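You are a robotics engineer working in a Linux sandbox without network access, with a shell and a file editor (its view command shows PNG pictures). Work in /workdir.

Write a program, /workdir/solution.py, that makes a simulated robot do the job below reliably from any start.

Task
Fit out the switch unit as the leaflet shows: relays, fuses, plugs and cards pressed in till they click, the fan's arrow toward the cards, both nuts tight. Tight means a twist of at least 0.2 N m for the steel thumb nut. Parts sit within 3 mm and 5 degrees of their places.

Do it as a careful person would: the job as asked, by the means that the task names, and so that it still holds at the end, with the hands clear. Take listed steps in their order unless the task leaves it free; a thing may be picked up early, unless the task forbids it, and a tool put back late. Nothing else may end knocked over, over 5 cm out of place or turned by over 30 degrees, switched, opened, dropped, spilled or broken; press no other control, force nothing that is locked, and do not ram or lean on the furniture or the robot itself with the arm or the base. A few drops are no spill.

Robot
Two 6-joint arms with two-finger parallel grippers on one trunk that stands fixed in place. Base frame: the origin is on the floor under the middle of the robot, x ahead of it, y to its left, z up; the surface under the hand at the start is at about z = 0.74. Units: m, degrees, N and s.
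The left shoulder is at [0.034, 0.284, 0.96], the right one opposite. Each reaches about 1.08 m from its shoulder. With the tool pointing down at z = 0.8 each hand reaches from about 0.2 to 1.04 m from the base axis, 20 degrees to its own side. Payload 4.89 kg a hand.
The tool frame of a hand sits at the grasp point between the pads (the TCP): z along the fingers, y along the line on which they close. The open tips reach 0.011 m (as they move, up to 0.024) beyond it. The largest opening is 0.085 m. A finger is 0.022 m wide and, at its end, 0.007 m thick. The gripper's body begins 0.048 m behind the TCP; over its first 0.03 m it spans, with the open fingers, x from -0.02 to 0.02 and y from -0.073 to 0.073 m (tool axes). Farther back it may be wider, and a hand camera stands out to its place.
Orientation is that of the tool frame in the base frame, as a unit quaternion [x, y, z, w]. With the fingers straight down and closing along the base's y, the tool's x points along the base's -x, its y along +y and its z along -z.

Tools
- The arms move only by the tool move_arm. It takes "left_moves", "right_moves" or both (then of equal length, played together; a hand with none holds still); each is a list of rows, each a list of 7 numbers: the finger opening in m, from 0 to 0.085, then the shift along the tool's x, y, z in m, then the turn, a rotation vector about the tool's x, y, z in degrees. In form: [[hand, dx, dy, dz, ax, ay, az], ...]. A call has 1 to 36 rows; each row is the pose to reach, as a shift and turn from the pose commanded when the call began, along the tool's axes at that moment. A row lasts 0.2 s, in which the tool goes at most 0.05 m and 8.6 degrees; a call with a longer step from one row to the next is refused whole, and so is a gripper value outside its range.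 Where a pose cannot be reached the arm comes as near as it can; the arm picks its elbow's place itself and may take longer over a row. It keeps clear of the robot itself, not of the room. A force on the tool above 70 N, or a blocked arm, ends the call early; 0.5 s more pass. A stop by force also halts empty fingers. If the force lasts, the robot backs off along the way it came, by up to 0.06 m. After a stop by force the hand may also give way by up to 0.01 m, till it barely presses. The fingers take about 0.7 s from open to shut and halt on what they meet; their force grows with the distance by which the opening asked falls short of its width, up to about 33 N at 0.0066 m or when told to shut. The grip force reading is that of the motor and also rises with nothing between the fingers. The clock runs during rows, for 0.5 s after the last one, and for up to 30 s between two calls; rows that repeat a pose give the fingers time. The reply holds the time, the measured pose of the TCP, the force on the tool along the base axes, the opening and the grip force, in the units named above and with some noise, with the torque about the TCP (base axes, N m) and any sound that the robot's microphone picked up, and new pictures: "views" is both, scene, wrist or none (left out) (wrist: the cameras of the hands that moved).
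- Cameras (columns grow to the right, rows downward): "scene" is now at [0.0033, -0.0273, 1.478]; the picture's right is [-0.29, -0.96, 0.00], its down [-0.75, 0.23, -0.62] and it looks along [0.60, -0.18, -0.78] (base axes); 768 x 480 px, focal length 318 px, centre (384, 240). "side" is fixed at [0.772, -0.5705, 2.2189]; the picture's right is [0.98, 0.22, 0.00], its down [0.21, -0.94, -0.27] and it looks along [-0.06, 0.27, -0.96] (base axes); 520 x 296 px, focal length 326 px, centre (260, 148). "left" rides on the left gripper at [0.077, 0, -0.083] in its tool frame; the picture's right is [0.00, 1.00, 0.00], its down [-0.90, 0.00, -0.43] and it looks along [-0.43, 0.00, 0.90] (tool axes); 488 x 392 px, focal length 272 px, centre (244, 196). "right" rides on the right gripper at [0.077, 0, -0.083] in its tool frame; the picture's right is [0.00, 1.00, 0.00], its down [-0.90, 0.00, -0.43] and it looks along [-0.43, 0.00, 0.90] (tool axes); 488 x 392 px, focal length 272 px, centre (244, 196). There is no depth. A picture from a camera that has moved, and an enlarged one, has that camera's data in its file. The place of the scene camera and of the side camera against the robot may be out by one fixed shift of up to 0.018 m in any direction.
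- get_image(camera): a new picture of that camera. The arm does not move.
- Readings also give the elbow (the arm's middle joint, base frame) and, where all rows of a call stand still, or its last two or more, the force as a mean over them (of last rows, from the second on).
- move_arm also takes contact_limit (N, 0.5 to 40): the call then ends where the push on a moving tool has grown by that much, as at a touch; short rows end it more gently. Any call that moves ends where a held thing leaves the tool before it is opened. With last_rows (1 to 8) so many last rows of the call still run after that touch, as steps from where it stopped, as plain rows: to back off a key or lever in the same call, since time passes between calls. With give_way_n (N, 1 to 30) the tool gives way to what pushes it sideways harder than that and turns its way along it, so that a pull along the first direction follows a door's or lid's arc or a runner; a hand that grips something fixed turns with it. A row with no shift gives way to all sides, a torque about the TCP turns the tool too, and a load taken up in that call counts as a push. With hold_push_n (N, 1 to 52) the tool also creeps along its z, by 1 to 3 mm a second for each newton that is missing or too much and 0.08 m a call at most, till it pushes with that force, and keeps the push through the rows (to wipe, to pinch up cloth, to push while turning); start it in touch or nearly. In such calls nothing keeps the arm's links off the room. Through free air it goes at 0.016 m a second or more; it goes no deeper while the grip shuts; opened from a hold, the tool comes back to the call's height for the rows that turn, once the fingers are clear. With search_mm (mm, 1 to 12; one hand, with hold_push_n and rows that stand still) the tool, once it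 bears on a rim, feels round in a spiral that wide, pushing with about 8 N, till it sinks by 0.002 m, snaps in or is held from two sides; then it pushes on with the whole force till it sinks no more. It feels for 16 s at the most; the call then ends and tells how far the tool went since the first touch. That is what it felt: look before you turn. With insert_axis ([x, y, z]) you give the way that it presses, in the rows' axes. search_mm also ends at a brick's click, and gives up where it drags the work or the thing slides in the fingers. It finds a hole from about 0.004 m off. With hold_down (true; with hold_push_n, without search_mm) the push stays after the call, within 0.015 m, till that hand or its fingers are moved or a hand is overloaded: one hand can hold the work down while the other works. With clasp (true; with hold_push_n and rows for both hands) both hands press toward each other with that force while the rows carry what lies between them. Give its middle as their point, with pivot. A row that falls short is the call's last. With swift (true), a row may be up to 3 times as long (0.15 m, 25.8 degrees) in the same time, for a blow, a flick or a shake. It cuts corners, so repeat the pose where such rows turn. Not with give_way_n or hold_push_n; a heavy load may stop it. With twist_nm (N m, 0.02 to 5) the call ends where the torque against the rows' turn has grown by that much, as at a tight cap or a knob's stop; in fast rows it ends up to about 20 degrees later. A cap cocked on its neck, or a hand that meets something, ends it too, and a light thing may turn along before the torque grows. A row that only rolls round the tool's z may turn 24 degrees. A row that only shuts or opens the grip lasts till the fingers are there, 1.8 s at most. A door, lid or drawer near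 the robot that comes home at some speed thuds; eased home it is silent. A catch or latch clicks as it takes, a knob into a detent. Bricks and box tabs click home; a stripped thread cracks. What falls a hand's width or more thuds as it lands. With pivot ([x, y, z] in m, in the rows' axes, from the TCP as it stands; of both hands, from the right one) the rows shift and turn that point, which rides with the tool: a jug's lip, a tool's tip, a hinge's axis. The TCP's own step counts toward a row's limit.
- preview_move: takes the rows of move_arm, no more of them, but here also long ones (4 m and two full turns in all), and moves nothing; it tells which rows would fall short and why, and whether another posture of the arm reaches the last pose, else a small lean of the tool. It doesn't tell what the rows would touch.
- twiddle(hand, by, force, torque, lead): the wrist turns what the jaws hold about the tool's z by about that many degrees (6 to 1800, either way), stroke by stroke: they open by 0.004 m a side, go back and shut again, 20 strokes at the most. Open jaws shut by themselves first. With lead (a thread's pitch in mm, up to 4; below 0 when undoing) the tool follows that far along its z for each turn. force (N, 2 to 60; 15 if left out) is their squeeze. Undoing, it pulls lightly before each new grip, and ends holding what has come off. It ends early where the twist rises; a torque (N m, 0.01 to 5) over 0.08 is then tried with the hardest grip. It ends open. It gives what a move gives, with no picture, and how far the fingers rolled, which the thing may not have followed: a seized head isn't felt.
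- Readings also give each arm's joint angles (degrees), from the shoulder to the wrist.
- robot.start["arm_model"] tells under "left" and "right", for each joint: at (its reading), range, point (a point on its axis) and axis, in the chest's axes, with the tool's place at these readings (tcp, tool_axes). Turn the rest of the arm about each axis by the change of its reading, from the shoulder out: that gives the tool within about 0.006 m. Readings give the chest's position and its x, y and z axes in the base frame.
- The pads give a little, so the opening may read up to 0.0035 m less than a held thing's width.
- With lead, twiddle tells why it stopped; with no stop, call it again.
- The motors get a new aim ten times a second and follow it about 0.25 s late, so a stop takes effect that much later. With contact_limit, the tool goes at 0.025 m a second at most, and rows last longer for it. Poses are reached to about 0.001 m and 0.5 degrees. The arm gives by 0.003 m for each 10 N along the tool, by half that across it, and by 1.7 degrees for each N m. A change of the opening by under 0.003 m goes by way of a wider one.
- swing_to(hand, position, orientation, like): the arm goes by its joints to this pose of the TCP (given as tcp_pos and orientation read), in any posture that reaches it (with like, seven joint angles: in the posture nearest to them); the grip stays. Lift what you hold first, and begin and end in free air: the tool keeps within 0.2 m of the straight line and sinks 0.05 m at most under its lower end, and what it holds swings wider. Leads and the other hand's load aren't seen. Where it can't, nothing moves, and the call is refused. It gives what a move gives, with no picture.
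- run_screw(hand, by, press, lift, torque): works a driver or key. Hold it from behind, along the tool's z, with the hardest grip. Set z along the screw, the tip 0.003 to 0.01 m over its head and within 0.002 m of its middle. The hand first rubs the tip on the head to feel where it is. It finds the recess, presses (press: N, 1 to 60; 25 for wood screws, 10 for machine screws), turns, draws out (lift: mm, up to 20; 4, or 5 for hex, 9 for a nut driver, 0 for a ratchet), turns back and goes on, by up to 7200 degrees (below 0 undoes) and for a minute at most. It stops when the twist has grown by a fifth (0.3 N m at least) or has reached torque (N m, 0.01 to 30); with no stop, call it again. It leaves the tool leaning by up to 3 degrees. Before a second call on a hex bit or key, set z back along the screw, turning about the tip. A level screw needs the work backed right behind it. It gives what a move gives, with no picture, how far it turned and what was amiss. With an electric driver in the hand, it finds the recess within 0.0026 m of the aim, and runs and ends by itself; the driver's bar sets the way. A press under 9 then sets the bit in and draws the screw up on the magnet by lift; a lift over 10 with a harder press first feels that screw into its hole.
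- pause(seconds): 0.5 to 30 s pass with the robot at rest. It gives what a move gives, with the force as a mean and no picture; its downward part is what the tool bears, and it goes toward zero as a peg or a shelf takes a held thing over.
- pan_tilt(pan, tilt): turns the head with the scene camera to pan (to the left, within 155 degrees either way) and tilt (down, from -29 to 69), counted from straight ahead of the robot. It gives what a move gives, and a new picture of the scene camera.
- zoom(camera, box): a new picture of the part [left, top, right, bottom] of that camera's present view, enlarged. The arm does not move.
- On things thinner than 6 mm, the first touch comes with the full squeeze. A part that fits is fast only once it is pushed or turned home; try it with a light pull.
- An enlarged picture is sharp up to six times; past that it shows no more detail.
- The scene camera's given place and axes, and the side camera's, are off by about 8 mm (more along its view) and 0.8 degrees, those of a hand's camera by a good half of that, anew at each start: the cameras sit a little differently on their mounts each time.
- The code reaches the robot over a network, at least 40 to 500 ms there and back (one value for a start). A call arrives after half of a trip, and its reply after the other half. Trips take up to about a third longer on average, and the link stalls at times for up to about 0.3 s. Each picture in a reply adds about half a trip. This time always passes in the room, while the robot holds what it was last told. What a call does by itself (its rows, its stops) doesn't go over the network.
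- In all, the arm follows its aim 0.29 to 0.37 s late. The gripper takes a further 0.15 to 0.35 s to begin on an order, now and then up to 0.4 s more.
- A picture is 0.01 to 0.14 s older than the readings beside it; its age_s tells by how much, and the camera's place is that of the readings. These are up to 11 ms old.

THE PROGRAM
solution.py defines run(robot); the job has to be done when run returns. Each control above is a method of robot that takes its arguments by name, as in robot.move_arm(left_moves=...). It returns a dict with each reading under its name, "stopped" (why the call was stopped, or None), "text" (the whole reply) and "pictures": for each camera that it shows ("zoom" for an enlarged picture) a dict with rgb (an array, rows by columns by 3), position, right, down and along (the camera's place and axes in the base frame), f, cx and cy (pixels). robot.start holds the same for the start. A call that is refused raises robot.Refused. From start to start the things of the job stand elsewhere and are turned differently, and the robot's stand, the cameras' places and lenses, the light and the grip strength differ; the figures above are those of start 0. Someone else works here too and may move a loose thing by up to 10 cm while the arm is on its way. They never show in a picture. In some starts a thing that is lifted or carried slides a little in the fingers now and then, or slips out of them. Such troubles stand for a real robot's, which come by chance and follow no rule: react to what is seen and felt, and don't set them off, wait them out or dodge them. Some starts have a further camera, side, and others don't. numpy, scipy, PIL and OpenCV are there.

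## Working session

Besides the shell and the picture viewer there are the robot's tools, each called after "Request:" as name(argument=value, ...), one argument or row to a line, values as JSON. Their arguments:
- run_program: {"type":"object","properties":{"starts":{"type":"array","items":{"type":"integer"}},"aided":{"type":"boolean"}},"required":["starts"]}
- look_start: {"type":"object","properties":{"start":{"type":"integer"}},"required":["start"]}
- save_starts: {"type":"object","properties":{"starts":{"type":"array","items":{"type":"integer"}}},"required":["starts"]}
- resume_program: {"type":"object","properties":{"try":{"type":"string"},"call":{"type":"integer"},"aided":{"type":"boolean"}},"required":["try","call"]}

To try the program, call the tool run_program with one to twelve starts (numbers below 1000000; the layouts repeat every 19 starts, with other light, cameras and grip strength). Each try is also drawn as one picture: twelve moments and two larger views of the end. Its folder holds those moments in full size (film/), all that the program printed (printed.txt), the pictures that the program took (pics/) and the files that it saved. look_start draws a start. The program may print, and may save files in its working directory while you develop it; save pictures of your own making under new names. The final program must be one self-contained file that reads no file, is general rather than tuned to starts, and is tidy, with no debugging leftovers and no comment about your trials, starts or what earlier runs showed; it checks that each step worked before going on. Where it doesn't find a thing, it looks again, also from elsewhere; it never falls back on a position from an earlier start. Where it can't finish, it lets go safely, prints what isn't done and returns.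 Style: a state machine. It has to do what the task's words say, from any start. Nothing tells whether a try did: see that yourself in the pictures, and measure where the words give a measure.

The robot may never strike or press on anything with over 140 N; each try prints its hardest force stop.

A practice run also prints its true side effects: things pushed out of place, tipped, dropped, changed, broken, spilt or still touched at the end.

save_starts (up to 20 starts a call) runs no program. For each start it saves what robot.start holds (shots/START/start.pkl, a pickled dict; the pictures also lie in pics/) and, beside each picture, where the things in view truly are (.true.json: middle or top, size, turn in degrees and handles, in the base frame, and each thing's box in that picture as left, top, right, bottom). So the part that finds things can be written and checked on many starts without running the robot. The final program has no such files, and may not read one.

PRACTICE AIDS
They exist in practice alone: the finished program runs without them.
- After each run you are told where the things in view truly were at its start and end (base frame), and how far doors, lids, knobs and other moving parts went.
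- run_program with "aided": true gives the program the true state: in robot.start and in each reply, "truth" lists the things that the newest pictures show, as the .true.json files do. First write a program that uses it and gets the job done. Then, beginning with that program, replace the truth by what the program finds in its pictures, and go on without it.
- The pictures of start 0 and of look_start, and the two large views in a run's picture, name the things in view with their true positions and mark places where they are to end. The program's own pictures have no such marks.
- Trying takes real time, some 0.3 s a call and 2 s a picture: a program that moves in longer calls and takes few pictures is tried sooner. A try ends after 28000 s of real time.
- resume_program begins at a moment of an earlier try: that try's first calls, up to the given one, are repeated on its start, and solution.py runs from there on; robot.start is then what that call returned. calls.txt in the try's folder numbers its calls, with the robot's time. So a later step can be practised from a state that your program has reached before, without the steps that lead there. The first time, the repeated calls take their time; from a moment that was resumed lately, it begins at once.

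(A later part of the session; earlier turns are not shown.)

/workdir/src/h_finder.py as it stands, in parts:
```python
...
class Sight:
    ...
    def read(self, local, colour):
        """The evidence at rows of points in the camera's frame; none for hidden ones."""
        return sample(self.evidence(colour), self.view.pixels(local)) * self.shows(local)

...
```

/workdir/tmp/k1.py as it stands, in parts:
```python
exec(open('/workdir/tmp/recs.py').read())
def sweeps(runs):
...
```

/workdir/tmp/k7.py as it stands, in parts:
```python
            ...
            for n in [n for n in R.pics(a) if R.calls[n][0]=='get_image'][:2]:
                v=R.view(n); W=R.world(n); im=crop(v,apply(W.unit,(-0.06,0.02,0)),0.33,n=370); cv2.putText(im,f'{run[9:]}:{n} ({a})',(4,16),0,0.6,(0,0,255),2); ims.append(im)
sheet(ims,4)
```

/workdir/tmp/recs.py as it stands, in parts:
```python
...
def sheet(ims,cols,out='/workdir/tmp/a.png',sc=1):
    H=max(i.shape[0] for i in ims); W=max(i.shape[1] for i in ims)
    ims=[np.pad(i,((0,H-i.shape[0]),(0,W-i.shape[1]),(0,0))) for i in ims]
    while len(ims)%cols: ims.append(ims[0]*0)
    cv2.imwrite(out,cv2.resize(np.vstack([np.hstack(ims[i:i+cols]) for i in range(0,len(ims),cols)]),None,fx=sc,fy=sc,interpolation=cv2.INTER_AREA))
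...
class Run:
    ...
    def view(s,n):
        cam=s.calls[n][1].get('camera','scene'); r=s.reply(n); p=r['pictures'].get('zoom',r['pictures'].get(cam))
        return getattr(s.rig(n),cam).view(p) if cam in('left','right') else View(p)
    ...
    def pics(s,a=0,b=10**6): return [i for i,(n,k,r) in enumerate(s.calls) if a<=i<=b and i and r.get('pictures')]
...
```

Request:
run_program(
  starts=[7,8,9,10,11,13],
  aided=true,
)

```text
start 7: the program ran to its end; ended at 1109 s after 624 calls; force stops 0; side effects: none; picture: runs/022_start7/film.png
truly, at the start (base frame, m): black fan cassette middle [0.461, -0.505, 0.77], turned 57.0 degrees; grey air filter middle [0.698, -0.417, 0.774], turned -101.0 degrees; blue retaining bar middle [0.613, -0.424, 0.745], turned -84.0 degrees; orange relay middle [0.707, 0.408, 0.763], turned -1.0 degrees; blue relay middle [0.364, 0.171, 0.763], turned -80.0 degrees; orange relay middle [0.854, 0.276, 0.763], turned 163.0 degrees; blue relay middle [0.542, -0.048, 0.763], turned 72.0 degrees; orange blade fuse middle [0.449, 0.102, 0.744], turned -51.0 degrees; red blade fuse middle [0.442, 0.277, 0.744], turned 119.0 degrees; yellow blade fuse middle [0.816, 0.1, 0.744], turned -123.0 degrees; blue blade fuse middle [0.477, -0.029, 0.744], turned -102.0 degrees; long link plug middle [0.802, 0.217, 0.758], turned -66.0 degrees; short link plug middle [0.628, 0.145, 0.758], turned -44.0 degrees; medium link plug middle [0.789, 0.267, 0.758], turned 76.0 degrees; red plug-in card middle [0.712, -0.344, 0.789], turned -101.0 degrees; white plug-in card middle [0.705, -0.381, 0.789], turned -101.0 degrees
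truly, at the end (base frame, m): black fan cassette middle [0.461, -0.505, 0.77], turned 57.0 degrees; grey air filter middle [0.698, -0.417, 0.774], turned -101.0 degrees; blue retaining bar middle [0.613, -0.424, 0.745], turned -84.0 degrees; orange relay middle [0.707, 0.408, 0.763], turned -1.0 degrees; blue relay middle [0.364, 0.171, 0.763], turned -80.0 degrees; orange relay middle [0.854, 0.276, 0.763], turned 163.0 degrees; blue relay middle [0.542, -0.048, 0.763], turned 72.0 degrees; orange blade fuse middle [0.449, 0.102, 0.744], turned -51.0 degrees; red blade fuse middle [0.442, 0.277, 0.744], turned 119.0 degrees; yellow blade fuse middle [0.816, 0.1, 0.744], turned -123.0 degrees; blue blade fuse middle [0.477, -0.029, 0.744], turned -102.0 degrees; long link plug middle [0.802, 0.217, 0.758], turned -66.0 degrees; short link plug middle [0.628, 0.145, 0.758], turned -44.0 degrees; medium link plug middle [0.789, 0.267, 0.758], turned 76.0 degrees; red plug-in card middle [0.712, -0.344, 0.789], turned -101.0 degrees; white plug-in card middle [0.705, -0.381, 0.789], turned -101.0 degrees
left nut: slipped
left nut: the nut is not where it was
right nut: the nut is not where it was
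right nut: the nut is nowhere to be seen
right nut: the nut is not where it was
right nut: no grip reaches the nut
right nut: the nut is nowhere to be seen
not done: right nut

start 8: the program ran to its end; ended at 799 s after 517 calls; force stops 0; side effects: none; picture: runs/022_start8/film.png
truly, at the start (base frame, m): black fan cassette middle [0.517, -0.059, 0.77], turned 178.0 degrees; grey air filter middle [0.776, -0.45, 0.774], turned -69.0 degrees; blue retaining bar middle [0.801, -0.515, 0.745], turned -177.0 degrees; orange relay middle [0.664, 0.144, 0.754], turned -92.0 degrees; blue relay middle [0.822, 0.141, 0.763], turned -97.0 degrees; orange relay middle [0.467, 0.068, 0.763], turned 154.0 degrees; blue relay middle [0.948, 0.127, 0.763], turned -113.0 degrees; orange blade fuse middle [0.601, 0.144, 0.744], turned 176.0 degrees; red blade fuse middle [0.46, 0.012, 0.744], turned 35.0 degrees; yellow blade fuse middle [0.511, 0.411, 0.744], turned -45.0 degrees; blue blade fuse middle [0.596, 0.333, 0.744], turned 176.0 degrees; long link plug middle [0.562, 0.03, 0.758], turned 116.0 degrees; short link plug middle [0.852, 0.392, 0.758], turned 48.0 degrees; medium link plug middle [0.422, 0.189, 0.758], turned -95.0 degrees; red plug-in card middle [0.75, -0.382, 0.789], turned -69.0 degrees; white plug-in card middle [0.763, -0.416, 0.789], turned -69.0 degrees
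truly, at the end (base frame, m): black fan cassette middle [0.366, -0.132, 0.77], turned 151.0 degrees; grey air filter middle [0.776, -0.45, 0.774], turned -69.0 degrees; blue retaining bar middle [0.801, -0.515, 0.745], turned -177.0 degrees; orange relay middle [0.664, 0.144, 0.754], turned -92.0 degrees; blue relay middle [0.822, 0.141, 0.763], turned -97.0 degrees; orange relay middle [0.467, 0.068, 0.763], turned 154.0 degrees; blue relay middle [0.948, 0.127, 0.763], turned -113.0 degrees; orange blade fuse middle [0.601, 0.144, 0.744], turned 176.0 degrees; red blade fuse middle [0.46, 0.012, 0.744], turned 35.0 degrees; yellow blade fuse middle [0.511, 0.411, 0.744], turned -45.0 degrees; blue blade fuse middle [0.596, 0.333, 0.744], turned 176.0 degrees; long link plug middle [0.562, 0.03, 0.758], turned 116.0 degrees; short link plug middle [0.852, 0.392, 0.758], turned 48.0 degrees; medium link plug middle [0.422, 0.189, 0.758], turned -95.0 degrees; red plug-in card middle [0.75, -0.382, 0.789], turned -69.0 degrees; white plug-in card middle [0.763, -0.416, 0.789], turned -69.0 degrees
left nut: slipped
left nut: the nut is not where it was
right nut: the fingers have missed the nut
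right nut: no grip reaches the nut
right nut: the nut is not where it was
right nut: the nut is not where it was
right nut: the nut is not where it was
right nut: the nut is not where it was
right nut: no grip reaches the nut
right nut: no grip reaches the nut
right nut: the nut is not where it was
right nut: no grip reaches the nut
right nut: the nut is not where it was
not done: right nut

start 9: the program ran to its end; ended at 417 s after 202 calls; force stops 0; side effects: none; picture: runs/022_start9/film.png
truly, at the start (base frame, m): black fan cassette middle [0.463, -0.358, 0.77], turned -54.0 degrees; grey air filter middle [0.76, -0.41, 0.774], turned -90.0 degrees; blue retaining bar middle [0.589, -0.44, 0.745], turned -6.0 degrees; orange relay middle [0.873, 0.206, 0.763], turned -22.0 degrees; blue relay middle [0.944, 0.292, 0.763], turned 116.0 degrees; orange relay middle [0.863, 0.428, 0.763], turned -176.0 degrees; blue relay middle [0.594, 0.115, 0.763], turned -99.0 degrees; orange blade fuse middle [0.487, 0.276, 0.744], turned -1.0 degrees; red blade fuse middle [0.449, 0.111, 0.744], turned 64.0 degrees; yellow blade fuse middle [0.876, 0.291, 0.744], turned -161.0 degrees; blue blade fuse middle [0.748, 0.201, 0.744], turned -169.0 degrees; long link plug middle [0.541, 0.07, 0.758], turned 130.0 degrees; short link plug middle [0.556, 0.392, 0.758], turned 55.0 degrees; medium link plug middle [0.579, 0.452, 0.758], turned 155.0 degrees; red plug-in card middle [0.76, -0.337, 0.789], turned -90.0 degrees; white plug-in card middle [0.76, -0.374, 0.789], turned -90.0 degrees
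truly, at the end (base frame, m): black fan cassette middle [0.463, -0.358, 0.77], turned -54.0 degrees; grey air filter middle [0.76, -0.41, 0.774], turned -90.0 degrees; blue retaining bar middle [0.589, -0.44, 0.745], turned -6.0 degrees; orange relay middle [0.873, 0.206, 0.763], turned -22.0 degrees; blue relay middle [0.944, 0.292, 0.763], turned 116.0 degrees; orange relay middle [0.863, 0.428, 0.763], turned -176.0 degrees; blue relay middle [0.594, 0.115, 0.763], turned -99.0 degrees; orange blade fuse middle [0.487, 0.276, 0.744], turned -1.0 degrees; red blade fuse middle [0.449, 0.111, 0.744], turned 64.0 degrees; yellow blade fuse middle [0.876, 0.291, 0.744], turned -161.0 degrees; blue blade fuse middle [0.748, 0.201, 0.744], turned -169.0 degrees; long link plug middle [0.541, 0.07, 0.758], turned 130.0 degrees; short link plug middle [0.556, 0.392, 0.758], turned 55.0 degrees; medium link plug middle [0.579, 0.452, 0.758], turned 155.0 degrees; red plug-in card middle [0.76, -0.337, 0.789], turned -90.0 degrees; white plug-in card middle [0.76, -0.374, 0.789], turned -90.0 degrees
left nut: slipped
right nut: slipped
the unit is fitted out

start 10: the program ran to its end; ended at 358 s after 182 calls; force stops 0; side effects: none; picture: runs/022_start10/film.png
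truly, at the start (base frame, m): black fan cassette middle [0.532, -0.115, 0.77], turned -141.0 degrees; grey air filter middle [0.755, -0.373, 0.774], turned -98.0 degrees; blue retaining bar middle [0.586, -0.427, 0.745], turned 179.0 degrees; orange relay middle [0.677, 0.226, 0.759], turned -89.0 degrees; blue relay middle [0.551, 0.223, 0.763], turned -27.0 degrees; orange relay middle [0.942, 0.346, 0.763], turned -155.0 degrees; blue relay middle [0.865, 0.179, 0.763], turned 113.0 degrees; orange blade fuse middle [0.567, 0.341, 0.744], turned 19.0 degrees; red blade fuse middle [0.85, 0.26, 0.744], turned 131.0 degrees; yellow blade fuse middle [0.815, 0.211, 0.744], turned 23.0 degrees; blue blade fuse middle [0.492, 0.28, 0.744], turned 122.0 degrees; long link plug middle [0.847, 0.377, 0.758], turned 56.0 degrees; short link plug middle [0.546, 0.423, 0.758], turned 37.0 degrees; medium link plug middle [0.555, 0.174, 0.758], turned -104.0 degrees; red plug-in card middle [0.765, -0.301, 0.789], turned -98.0 degrees; white plug-in card middle [0.76, -0.337, 0.789], turned -98.0 degrees
truly, at the end (base frame, m): black fan cassette middle [0.532, -0.115, 0.77], turned -141.0 degrees; grey air filter middle [0.755, -0.373, 0.774], turned -98.0 degrees; blue retaining bar middle [0.586, -0.427, 0.745], turned 179.0 degrees; orange relay middle [0.677, 0.226, 0.759], turned -89.0 degrees; blue relay middle [0.551, 0.223, 0.763], turned -27.0 degrees; orange relay middle [0.942, 0.346, 0.763], turned -155.0 degrees; blue relay middle [0.865, 0.179, 0.763], turned 113.0 degrees; orange blade fuse middle [0.567, 0.341, 0.744], turned 19.0 degrees; red blade fuse middle [0.85, 0.26, 0.744], turned 131.0 degrees; yellow blade fuse middle [0.815, 0.211, 0.744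], turned 23.0 degrees; blue blade fuse middle [0.492, 0.28, 0.744], turned 122.0 degrees; long link plug middle [0.847, 0.377, 0.758], turned 56.0 degrees; short link plug middle [0.546, 0.423, 0.758], turned 37.0 degrees; medium link plug middle [0.555, 0.174, 0.758], turned -104.0 degrees; red plug-in card middle [0.765, -0.301, 0.789], turned -98.0 degrees; white plug-in card middle [0.76, -0.337, 0.789], turned -98.0 degrees
left nut: slipped
right nut: slipped
the unit is fitted out

start 11: the program ran to its end; ended at 491 s after 285 calls; force stops 0; side effects: none; picture: runs/022_start11/film.png
truly, at the start (base frame, m): black fan cassette middle [0.473, -0.107, 0.77], turned 58.0 degrees; grey air filter middle [0.711, -0.369, 0.774], turned -97.0 degrees; blue retaining bar middle [0.438, -0.427, 0.745], turned -11.0 degrees; orange relay middle [0.849, 0.239, 0.763], turned -143.0 degrees; blue relay middle [0.468, 0.264, 0.763], turned -163.0 degrees; orange relay middle [0.581, 0.448, 0.763], turned -116.0 degrees; blue relay middle [0.446, 0.207, 0.763], turned -56.0 degrees; orange blade fuse middle [0.478, 0.016, 0.744], turned 40.0 degrees; red blade fuse middle [0.669, 0.203, 0.747], turned -149.0 degrees; yellow blade fuse middle [0.843, 0.337, 0.744], turned -112.0 degrees; blue blade fuse middle [0.582, 0.202, 0.744], turned -18.0 degrees; long link plug middle [0.878, 0.155, 0.758], turned 52.0 degrees; short link plug middle [0.418, 0.07, 0.758], turned 10.0 degrees; medium link plug middle [0.451, 0.359, 0.758], turned -166.0 degrees; red plug-in card middle [0.72, -0.296, 0.789], turned -97.0 degrees; white plug-in card middle [0.716, -0.333, 0.789], turned -97.0 degrees
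truly, at the end (base frame, m): black fan cassette middle [0.473, -0.107, 0.77], turned 58.0 degrees; grey air filter middle [0.711, -0.369, 0.774], turned -97.0 degrees; blue retaining bar middle [0.438, -0.427, 0.745], turned -11.0 degrees; orange relay middle [0.849, 0.239, 0.763], turned -143.0 degrees; blue relay middle [0.468, 0.264, 0.763], turned -163.0 degrees; orange relay middle [0.581, 0.448, 0.763], turned -116.0 degrees; blue relay middle [0.446, 0.207, 0.763], turned -56.0 degrees; orange blade fuse middle [0.478, 0.016, 0.744], turned 40.0 degrees; red blade fuse middle [0.669, 0.203, 0.747], turned -149.0 degrees; yellow blade fuse middle [0.843, 0.337, 0.744], turned -112.0 degrees; blue blade fuse middle [0.582, 0.202, 0.744], turned -18.0 degrees; long link plug middle [0.878, 0.155, 0.758], turned 52.0 degrees; short link plug middle [0.418, 0.07, 0.758], turned 10.0 degrees; medium link plug middle [0.451, 0.359, 0.758], turned -166.0 degrees; red plug-in card middle [0.72, -0.296, 0.789], turned -97.0 degrees; white plug-in card middle [0.716, -0.333, 0.789], turned -97.0 degrees
left nut: slipped
left nut: the fingers have met something
right nut: slipped
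the unit is fitted out

start 13: the program ran to its end; ended at 781 s after 412 calls; force stops 0; side effects: none; picture: runs/022_start13/film.png
truly, at the start (base frame, m): black fan cassette middle [0.864, -0.381, 0.77], turned -152.0 degrees; grey air filter middle [0.69, -0.417, 0.774], turned -110.0 degrees; blue retaining bar middle [0.417, -0.249, 0.745], turned 104.0 degrees; orange relay middle [0.867, 0.168, 0.763], turned 40.0 degrees; blue relay middle [0.876, 0.231, 0.763], turned 12.0 degrees; orange relay middle [0.524, 0.29, 0.763], turned -125.0 degrees; blue relay middle [0.899, 0.412, 0.763], turned -6.0 degrees; orange blade fuse middle [0.956, 0.175, 0.744], turned -145.0 degrees; red blade fuse middle [0.601, 0.399, 0.744], turned -83.0 degrees; yellow blade fuse middle [0.823, -0.05, 0.744], turned 179.0 degrees; blue blade fuse middle [0.519, 0.093, 0.744], turned -30.0 degrees; long link plug middle [0.507, 0.403, 0.758], turned 125.0 degrees; short link plug middle [0.591, 0.141, 0.758], turned 37.0 degrees; medium link plug middle [0.682, 0.224, 0.747], turned 135.0 degrees; red plug-in card middle [0.715, -0.348, 0.789], turned -110.0 degrees; white plug-in card middle [0.703, -0.383, 0.789], turned -110.0 degrees
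truly, at the end (base frame, m): black fan cassette middle [0.864, -0.381, 0.77], turned -152.0 degrees; grey air filter middle [0.69, -0.417, 0.774], turned -110.0 degrees; blue retaining bar middle [0.417, -0.249, 0.745], turned 104.0 degrees; orange relay middle [0.867, 0.168, 0.763], turned 40.0 degrees; blue relay middle [0.876, 0.231, 0.763], turned 12.0 degrees; orange relay middle [0.524, 0.29, 0.763], turned -125.0 degrees; blue relay middle [0.899, 0.412, 0.763], turned -6.0 degrees; orange blade fuse middle [0.956, 0.175, 0.744], turned -145.0 degrees; red blade fuse middle [0.601, 0.399, 0.744], turned -83.0 degrees; yellow blade fuse middle [0.823, -0.05, 0.744], turned 179.0 degrees; blue blade fuse middle [0.519, 0.093, 0.744], turned -30.0 degrees; long link plug middle [0.507, 0.403, 0.758], turned 125.0 degrees; short link plug middle [0.591, 0.141, 0.758], turned 37.0 degrees; medium link plug middle [0.682, 0.224, 0.747], turned 135.0 degrees; red plug-in card middle [0.715, -0.348, 0.789], turned -110.0 degrees; white plug-in card middle [0.703, -0.383, 0.789], turned -110.0 degrees
left nut: slipped
left nut: the nut has slipped out
right nut: slipped
the unit is fitted out
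```

```bash
cd /workdir; cat tmp/n4.out; for s in 7 8; do echo == $s; grep -v "found\|shown\|lined\|lowered\|spun\|pulled" runs/022_start$s/log.txt | cut -c1-125 | head -75; done
```

```text
016 14 0.37 0.41 0.26 [] [] 25
016 15 0.32 0.38 0.21 [] [] 26
016 32 0.29 0.36 0.46 [] [] 27
016 35 0.21 0.32 0.16 [] [] 26
016 36 0.30 0.38 0.28 [] [] 29
016 37 0.28 0.27 0.38 ['medium plug 8mm m0.38'] [] 25
016 39 0.31 0.25 0.27 ['MISS blue fuse'] [] 27
016 49 0.32 0.41 0.24 [] [] 29
016 5 0.30 0.32 0.27 ['ODD purple card'] [] 27
016 50 0.43 0.28 0.34 [] [] 29
016 57 0.22 0.32 0.33 ['yellow fuse 975mm m0.20', 'blue fuse 12mm m0.51'] [] 25
016 9 0.36 0.41 0.37 [] [] 27
018 58 0.28 0.26 0.22 [] [] 28
018 62 0.32 0.27 0.25 [] [] 27
018 65 0.46 0.38 0.21 [] [] 29
018 67 0.32 0.35 0.28 ['ODD purple card'] [] 29
018 68 0.35 0.37 0.23 [] [] 27
018 69 0.57 0.32 0.28 [] [] 31
018 70 0.25 0.32 0.42 [] [] 27
018 71 0.38 0.26 0.25 ['MISS purple card'] ['purple'] 27
018 74 0.33 0.40 0.32 [] [] 31
018 75 0.32 0.32 0.27 [] [] 25
== 7
[22] SURVEY None None t=46.8 cpu=12 mem=146
[57] unit [654.8 -51.1 769.8] -90.05 missing []
[57] INSPECT left nut nut t=106.0 cpu=48 mem=356
[61]   seen nut p1.16 q0.59 off 0 at [ 341.8 -194.4  10.6] 
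[61]   plan nut 1.6 right lean 0 w 26+16 skew 0 
[63]   hover q0.64 p1.61 d[-0.4 0.4 -0.0]
[67]   gripped w 26.5 F[-0.3, -0.2, 0.1] held-plan [-0.6 0.0 0.7]
[69]   measure q0.62 [0.5 0.0 0.3][-0.0 0.1 -0.0] now 
[71] DROPPED [ -40.0 -310.0 108.8]
[72] SETBACK slipped
[72] RECOVER left nut nut t=167.3 cpu=51 mem=356
[74] INSPECT left nut nut t=170.4 cpu=51 mem=356
[80]   seen nut p0.29 q0.30 off 26 at [635.9 124.8 16.8] 
[80] SEARCH left nut nut t=181.1 cpu=53 mem=356
[82] INSPECT left nut nut t=184.7 cpu=54 mem=356
[88]   seen nut p0.11 q0.18 off 0 at [486.1 -54.7 12.7] 
[88] INSPECT left nut nut t=193.2 cpu=56 mem=356
[92]   seen nut p0.37 q0.42 off 25 at [492.3 101.4 17.7] 
[92]   plan nut 4.6 right lean 39 w 26+16 skew 160 REGRIP
[94]   hover q0.09 p-0.53 d[-0.5 -1.7 0.0]
[94] SETBACK the nut is not where it was
[94] RECOVER left nut nut t=203.2 cpu=57 mem=356
[99] INSPECT left nut nut t=209.1 cpu=58 mem=356
[105]   seen nut p0.22 q0.28 off 0 at [372.0 83.4 12.7] 
[105] INSPECT left nut nut t=218.0 cpu=61 mem=356
[111]   seen nut p0.15 q0.31 off 13 at [638.3 163.2 10.3] 
[111] SEARCH left nut nut t=227.4 cpu=63 mem=356
[127] INSPECT left nut nut t=255.2 cpu=72 mem=356
[131]   seen nut p0.42 q0.16 off 0 at [655.0 197.5 12.7] 
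[131] SEARCH left nut nut t=264.3 cpu=73 mem=356
[177] INSPECT left nut nut t=329.0 cpu=88 mem=356
[181]   seen nut p1.03 q0.53 off 0 at [  5.6 -360.2  5.6] 
[181]   plan nut 11.2 right lean 60 w 26+16 skew 0 REGRIP
[183]   hover q0.59 p1.12 d[-0.1 0.1 0.0]
[187]   gripped w 26.1 F[-0.4, -0.4, 0.3] held-plan [ 0.9 0.0 -0.8]
[189]   measure q0.57 [0.9 0.1 0.1][-0.0 -0.5 -0.0] now 
[193] INSPECT left nut nut t=374.5 cpu=90 mem=356
[197]   seen nut p0.66 q0.57 off 0 at [ -39.6 -308.3  12.7] 
[197]   plan nut 5.3 right lean 60 w 26+16 skew 0 REGRIP
[199]   hover q0.52 p0.73 d[-0.7 0.2 -0.0]
[203]   gripped w 26.2 F[0.0, -0.4, -0.8] held-plan [-0.6 0.0 1.0]
[205]   measure q0.58 [0.4 0.1 0.3][-0.1 -0.1 0.0] now 
[209] INSPECT left nut nut t=404.9 cpu=91 mem=356
[213]   seen nut p1.37 q0.50 off 0 at [ -39.6 -311.7  10.6] 
[213]   plan nut 0.6 left lean 0 w 26+16 skew 0 
[216]   hover q0.60 p0.81 d[-0.3 0.1 -0.0]
[220]   gripped w 26.7 F[0.1, 1.1, 0.4] held-plan [ 0.3 0.0 -0.1]
[222]   measure q0.61 [-0.3 -0.0 0.1][-0.0 0.3 0.0] now 
[224]   measure q0.55 [-0.0 0.0 -0.0][-0.0 -0.1 0.0] now 
[236] INSPECT right nut nut t=460.6 cpu=94 mem=356
[243]   seen nut p0.11 q0.21 off 11 at [295.2 -34.4 17.8] 
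[243] SEARCH right nut nut t=476.4 cpu=96 mem=356
[251] INSPECT right nut nut t=486.1 cpu=100 mem=356
[257]   seen nut p0.18 q0.50 off 20 at [182.6 -58.0 19.4] 
[257] SEARCH right nut nut t=497.4 cpu=102 mem=356
[281] INSPECT right nut nut t=529.5 cpu=109 mem=356
[287]   seen nut p0.27 q0.26 off 17 at [636.4 148.1 14.6] 
[287] SEARCH right nut nut t=546.6 cpu=112 mem=356
[336] INSPECT right nut nut t=618.7 cpu=126 mem=356
[341]   seen nut p0.69 q0.49 off 10 at [656.9 97.2  6.5] 
[341]   plan nut 7.3 right lean 22 w 26+16 skew 120 REGRIP
[343]   hover q0.12 p-0.39 d[ 0.6 0.8 -0.0]
[343] SETBACK the nut is not where it was
[343] RECOVER right nut nut t=645.4 cpu=127 mem=356
[346] INSPECT right nut nut t=649.6 cpu=127 mem=356
[352]   seen nut p0.30 q0.39 off 23 at [657.7 90.2 15.6] 
[352] SEARCH right nut nut t=656.9 cpu=129 mem=356
[430] INSPECT right nut nut t=772.2 cpu=139 mem=448
[436]   seen nut p0.14 q0.34 off 23 at [654.6 132.0 15.9] 
[436] SEARCH right nut nut t=792.7 cpu=141 mem=448
[436] SETBACK the nut is nowhere to be seen
[436] RECOVER right nut nut t=792.7 cpu=141 mem=448
[437] SEARCH right nut nut t=796.1 cpu=141 mem=448
[439] INSPECT right nut nut t=798.3 cpu=142 mem=448
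[445]   seen nut p0.11 q0.31 off 28 at [668.6 110.2 13.5] 
== 8
[22] SURVEY None None t=41.0 cpu=12 mem=146
[57] unit [705.2 -51.0 770.3] -89.97 missing []
[57] INSPECT left nut nut t=89.2 cpu=44 mem=365
[61]   seen nut p1.11 q0.53 off 0 at [ 302.8 -213.8  10.6] 
[61]   plan nut 2.3 left lean 0 w 26+16 skew 0 
[64]   hover q0.61 p0.70 d[-0.3 -0.1 -0.0]
[68]   gripped w 26.8 F[0.1, -0.5, 0.7] held-plan [-0.2 0.0 -0.2]
[70]   measure q0.62 [-0.4 -0.0 0.0][-0.0 -0.4 0.0] now 
[72] DROPPED [ 20.0 -340.0  91.6]
[73] SETBACK slipped
[73] RECOVER left nut nut t=150.4 cpu=46 mem=365
[75] INSPECT left nut nut t=153.1 cpu=46 mem=365
[79]   seen nut p1.06 q0.52 off 0 at [ 313.9 -130.5  10.6] 
[79]   plan nut 2.9 right lean 0 w 26+16 skew 0 REGRIP
[82]   hover q0.63 p0.83 d[-0.6 0.1 -0.0]
[86]   gripped w 26.7 F[-0.4, 0.2, 0.0] held-plan [0.5 0.0 0.6]
[88]   measure q0.62 [-0.1 -0.2 0.1][-0.0 -0.2 -0.0] now 
[92] INSPECT left nut nut t=185.9 cpu=49 mem=365
[96]   seen nut p1.11 q0.51 off 0 at [ 26.2 -329.4  5.6] 
[96]   plan nut 11.3 right lean 60 w 26+16 skew 60 REGRIP
[98]   hover q0.61 p1.25 d[-0.2 -0.3 -0.0]
[102]   gripped w 26.2 F[-0.3, 0.1, 1.2] held-plan [-1.0 0.0 0.5]
[104]   measure q0.60 [-0.0 -0.4 0.1][-0.0 -0.3 -0.0] now 
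[108] INSPECT left nut nut t=212.3 cpu=50 mem=365
[112]   seen nut p0.47 q0.72 off 0 at [ 55.6 -308.0  12.7] 
[112]   plan nut 7.6 right lean 0 w 26+16 skew 0 REGRIP
[114]   hover q0.12 p-0.47 d[ 0.1 -0.3 0.0]
[114] SETBACK the nut is not where it was
[114] RECOVER left nut nut t=218.9 cpu=51 mem=365
[119] INSPECT left nut nut t=224.2 cpu=53 mem=365
[123]   seen nut p1.14 q0.54 off 0 at [ 54.3 -215.5  10.6] 
[123]   plan nut 0.9 left lean 0 w 26+16 skew 20 
[126]   hover q0.60 p0.58 d[-0.3 0.5 -0.0]
[130]   gripped w 27.0 F[0.5, -0.4, -0.4] held-plan [-1.3 0.0 -0.2]
[132]   measure q0.65 [0.0 0.1 0.2][ 0.0 -0.2 0.0] now 
[134]   measure q0.60 [ 0.1 -0.0 -0.1][-0.0 0.3 -0.0] now 
[146] INSPECT right nut nut t=271.9 cpu=56 mem=365
[150]   seen nut p0.89 q0.56 off 0 at [  8.1 -374.5  5.6] 
[150]   plan nut 11.3 left lean 60 w 26+16 skew 40 REGRIP
[152]   hover q0.58 p1.03 d[ 0.3 0.2 -0.0]
[156]   gripped w 26.0 F[-0.2, 0.7, 0.0] held-plan [0.0 0.0 0.2]
[158]   measure q0.65 [ 0.2 -0.1 0.1][-0.0 -0.5 -0.0] now 
[162] INSPECT right nut nut t=300.1 cpu=57 mem=365
[168]   seen nut p0.33 q0.51 off 0 at [ 26.4 -343.7  12.7] 
[168] SEARCH right nut nut t=306.1 cpu=59 mem=365
[176] INSPECT right nut nut t=315.4 cpu=62 mem=365
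[180]   seen nut p0.67 q0.53 off 25 at [  7.4 -202.6  28.4] 
[180]   plan fan 2.6 left lean 0 w 60+16 skew 0 REGRIP
[180] INSPECT right nut fan t=320.5 cpu=64 mem=365
[184]   seen fan p0.93 q0.57 off 0 at [  7.7 -187.7  29.9] E[0.5 0.2 0.1] tilt 0/0 yaw 177/178
[184]   plan fan 2.6 left lean 0 w 60+16 skew 0 REGRIP
[186]   hover q0.44 p0.97 d[-0.0 0.0 -0.0]
[190]   gripped w 59.6 F[-1.3, -0.2, -0.2] held-plan [-0.2 0.0 -0.9]
[192]   measure q0.45 [ 0.1 0.0 -0.2][-0.0 -0.8 -0.1] now E[-0.0 -0.2 -1.0] tilt 1/0 yaw 177/177
[196] INSPECT right nut nut t=346.7 cpu=66 mem=365
[200]   seen None
[200] SEARCH right nut nut t=350.4 cpu=67 mem=365
[214] SEARCH right nut nut t=370.2 cpu=77 mem=365
[242] INSPECT right nut nut t=400.1 cpu=80 mem=365
[249]   seen nut p0.27 q0.25 off 0 at [490.5 -83.2 12.7] 
[249] SEARCH right nut nut t=418.2 cpu=83 mem=365
[300] INSPECT right nut nut t=478.3 cpu=93 mem=365
[305]   seen nut p0.48 q0.43 off 7 at [637.0 185.5  7.1] 
[305]   plan nut 7.3 right lean 60 w 26+16 skew 60 REGRIP
[307]   hover q0.27 p0.00 d[ 0.0 -1.6 0.0]
[311]   gripped w 0.1 F[0.0, 0.4, 0.0] held-plan [-1.4 0.0 -0.2]
[311] SETBACK the fingers have missed the nut
[311] RECOVER right nut nut t=504.4 cpu=94 mem=365
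[314] INSPECT right nut nut t=507.4 cpu=94 mem=365
[320]   seen nut p0.11 q0.30 off 15 at [639.8 184.3 14.6] 
[320] SEARCH right nut nut t=514.3 cpu=97 mem=365
[400] INSPECT right nut nut t=635.1 cpu=132 mem=480
[406]   seen nut p0.53 q0.53 off 14 at [ 24.2 100.8 30.6] 
[406]   plan nut None
[406] SETBACK no grip reaches the nut
```

```bash
cd /workdir; export OMP_NUM_THREADS=1 OPENBLAS_NUM_THREADS=1; cat > tmp/w6.py <<'E'
exec(open('/workdir/tmp/recs.py').read())
ims=[]
for a in sys.argv[1:]:
    run,ns=a.split(':'); R=Run(run)
    for n in ns.split(','):
        n=max(R.pics(0,int(n))); im=R.view(n).rgb[:,:,::-1].copy(); cv2.putText(im,f'{run[9:]}:{n}',(4,20),0,0.7,(0,0,255),2); ims.append(im)
sheet(ims,5,sc=0.6)
E
python3 tmp/w6.py 022_start7:78,86,90,103,129,241,255,339 022_start8:110,112,114,164,166,168,178,303,404; grep -n "seen nut" runs/021_start7/log.txt | head -4;  grep "SURVEY\|unit" runs/022_start7/log.txt
```

```text
5:[63]   seen nut p0.60 q0.56 off 0 at [490.8 55.2 10.6] 
34:[83]   seen nut p0.86 q0.40 off 0 at [  4.9 -361.2  10.6] 
59:[104]   seen nut p0.90 q0.47 off 0 at [ -62.1 -339.6  10.6] 
86:[134]   seen nut p0.31 q0.48 off 0 at [ 341.6 -194.4  10.6] 
[22] SURVEY None None t=46.8 cpu=12 mem=146
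[57] unit [654.8 -51.1 769.8] -90.05 missing []
```

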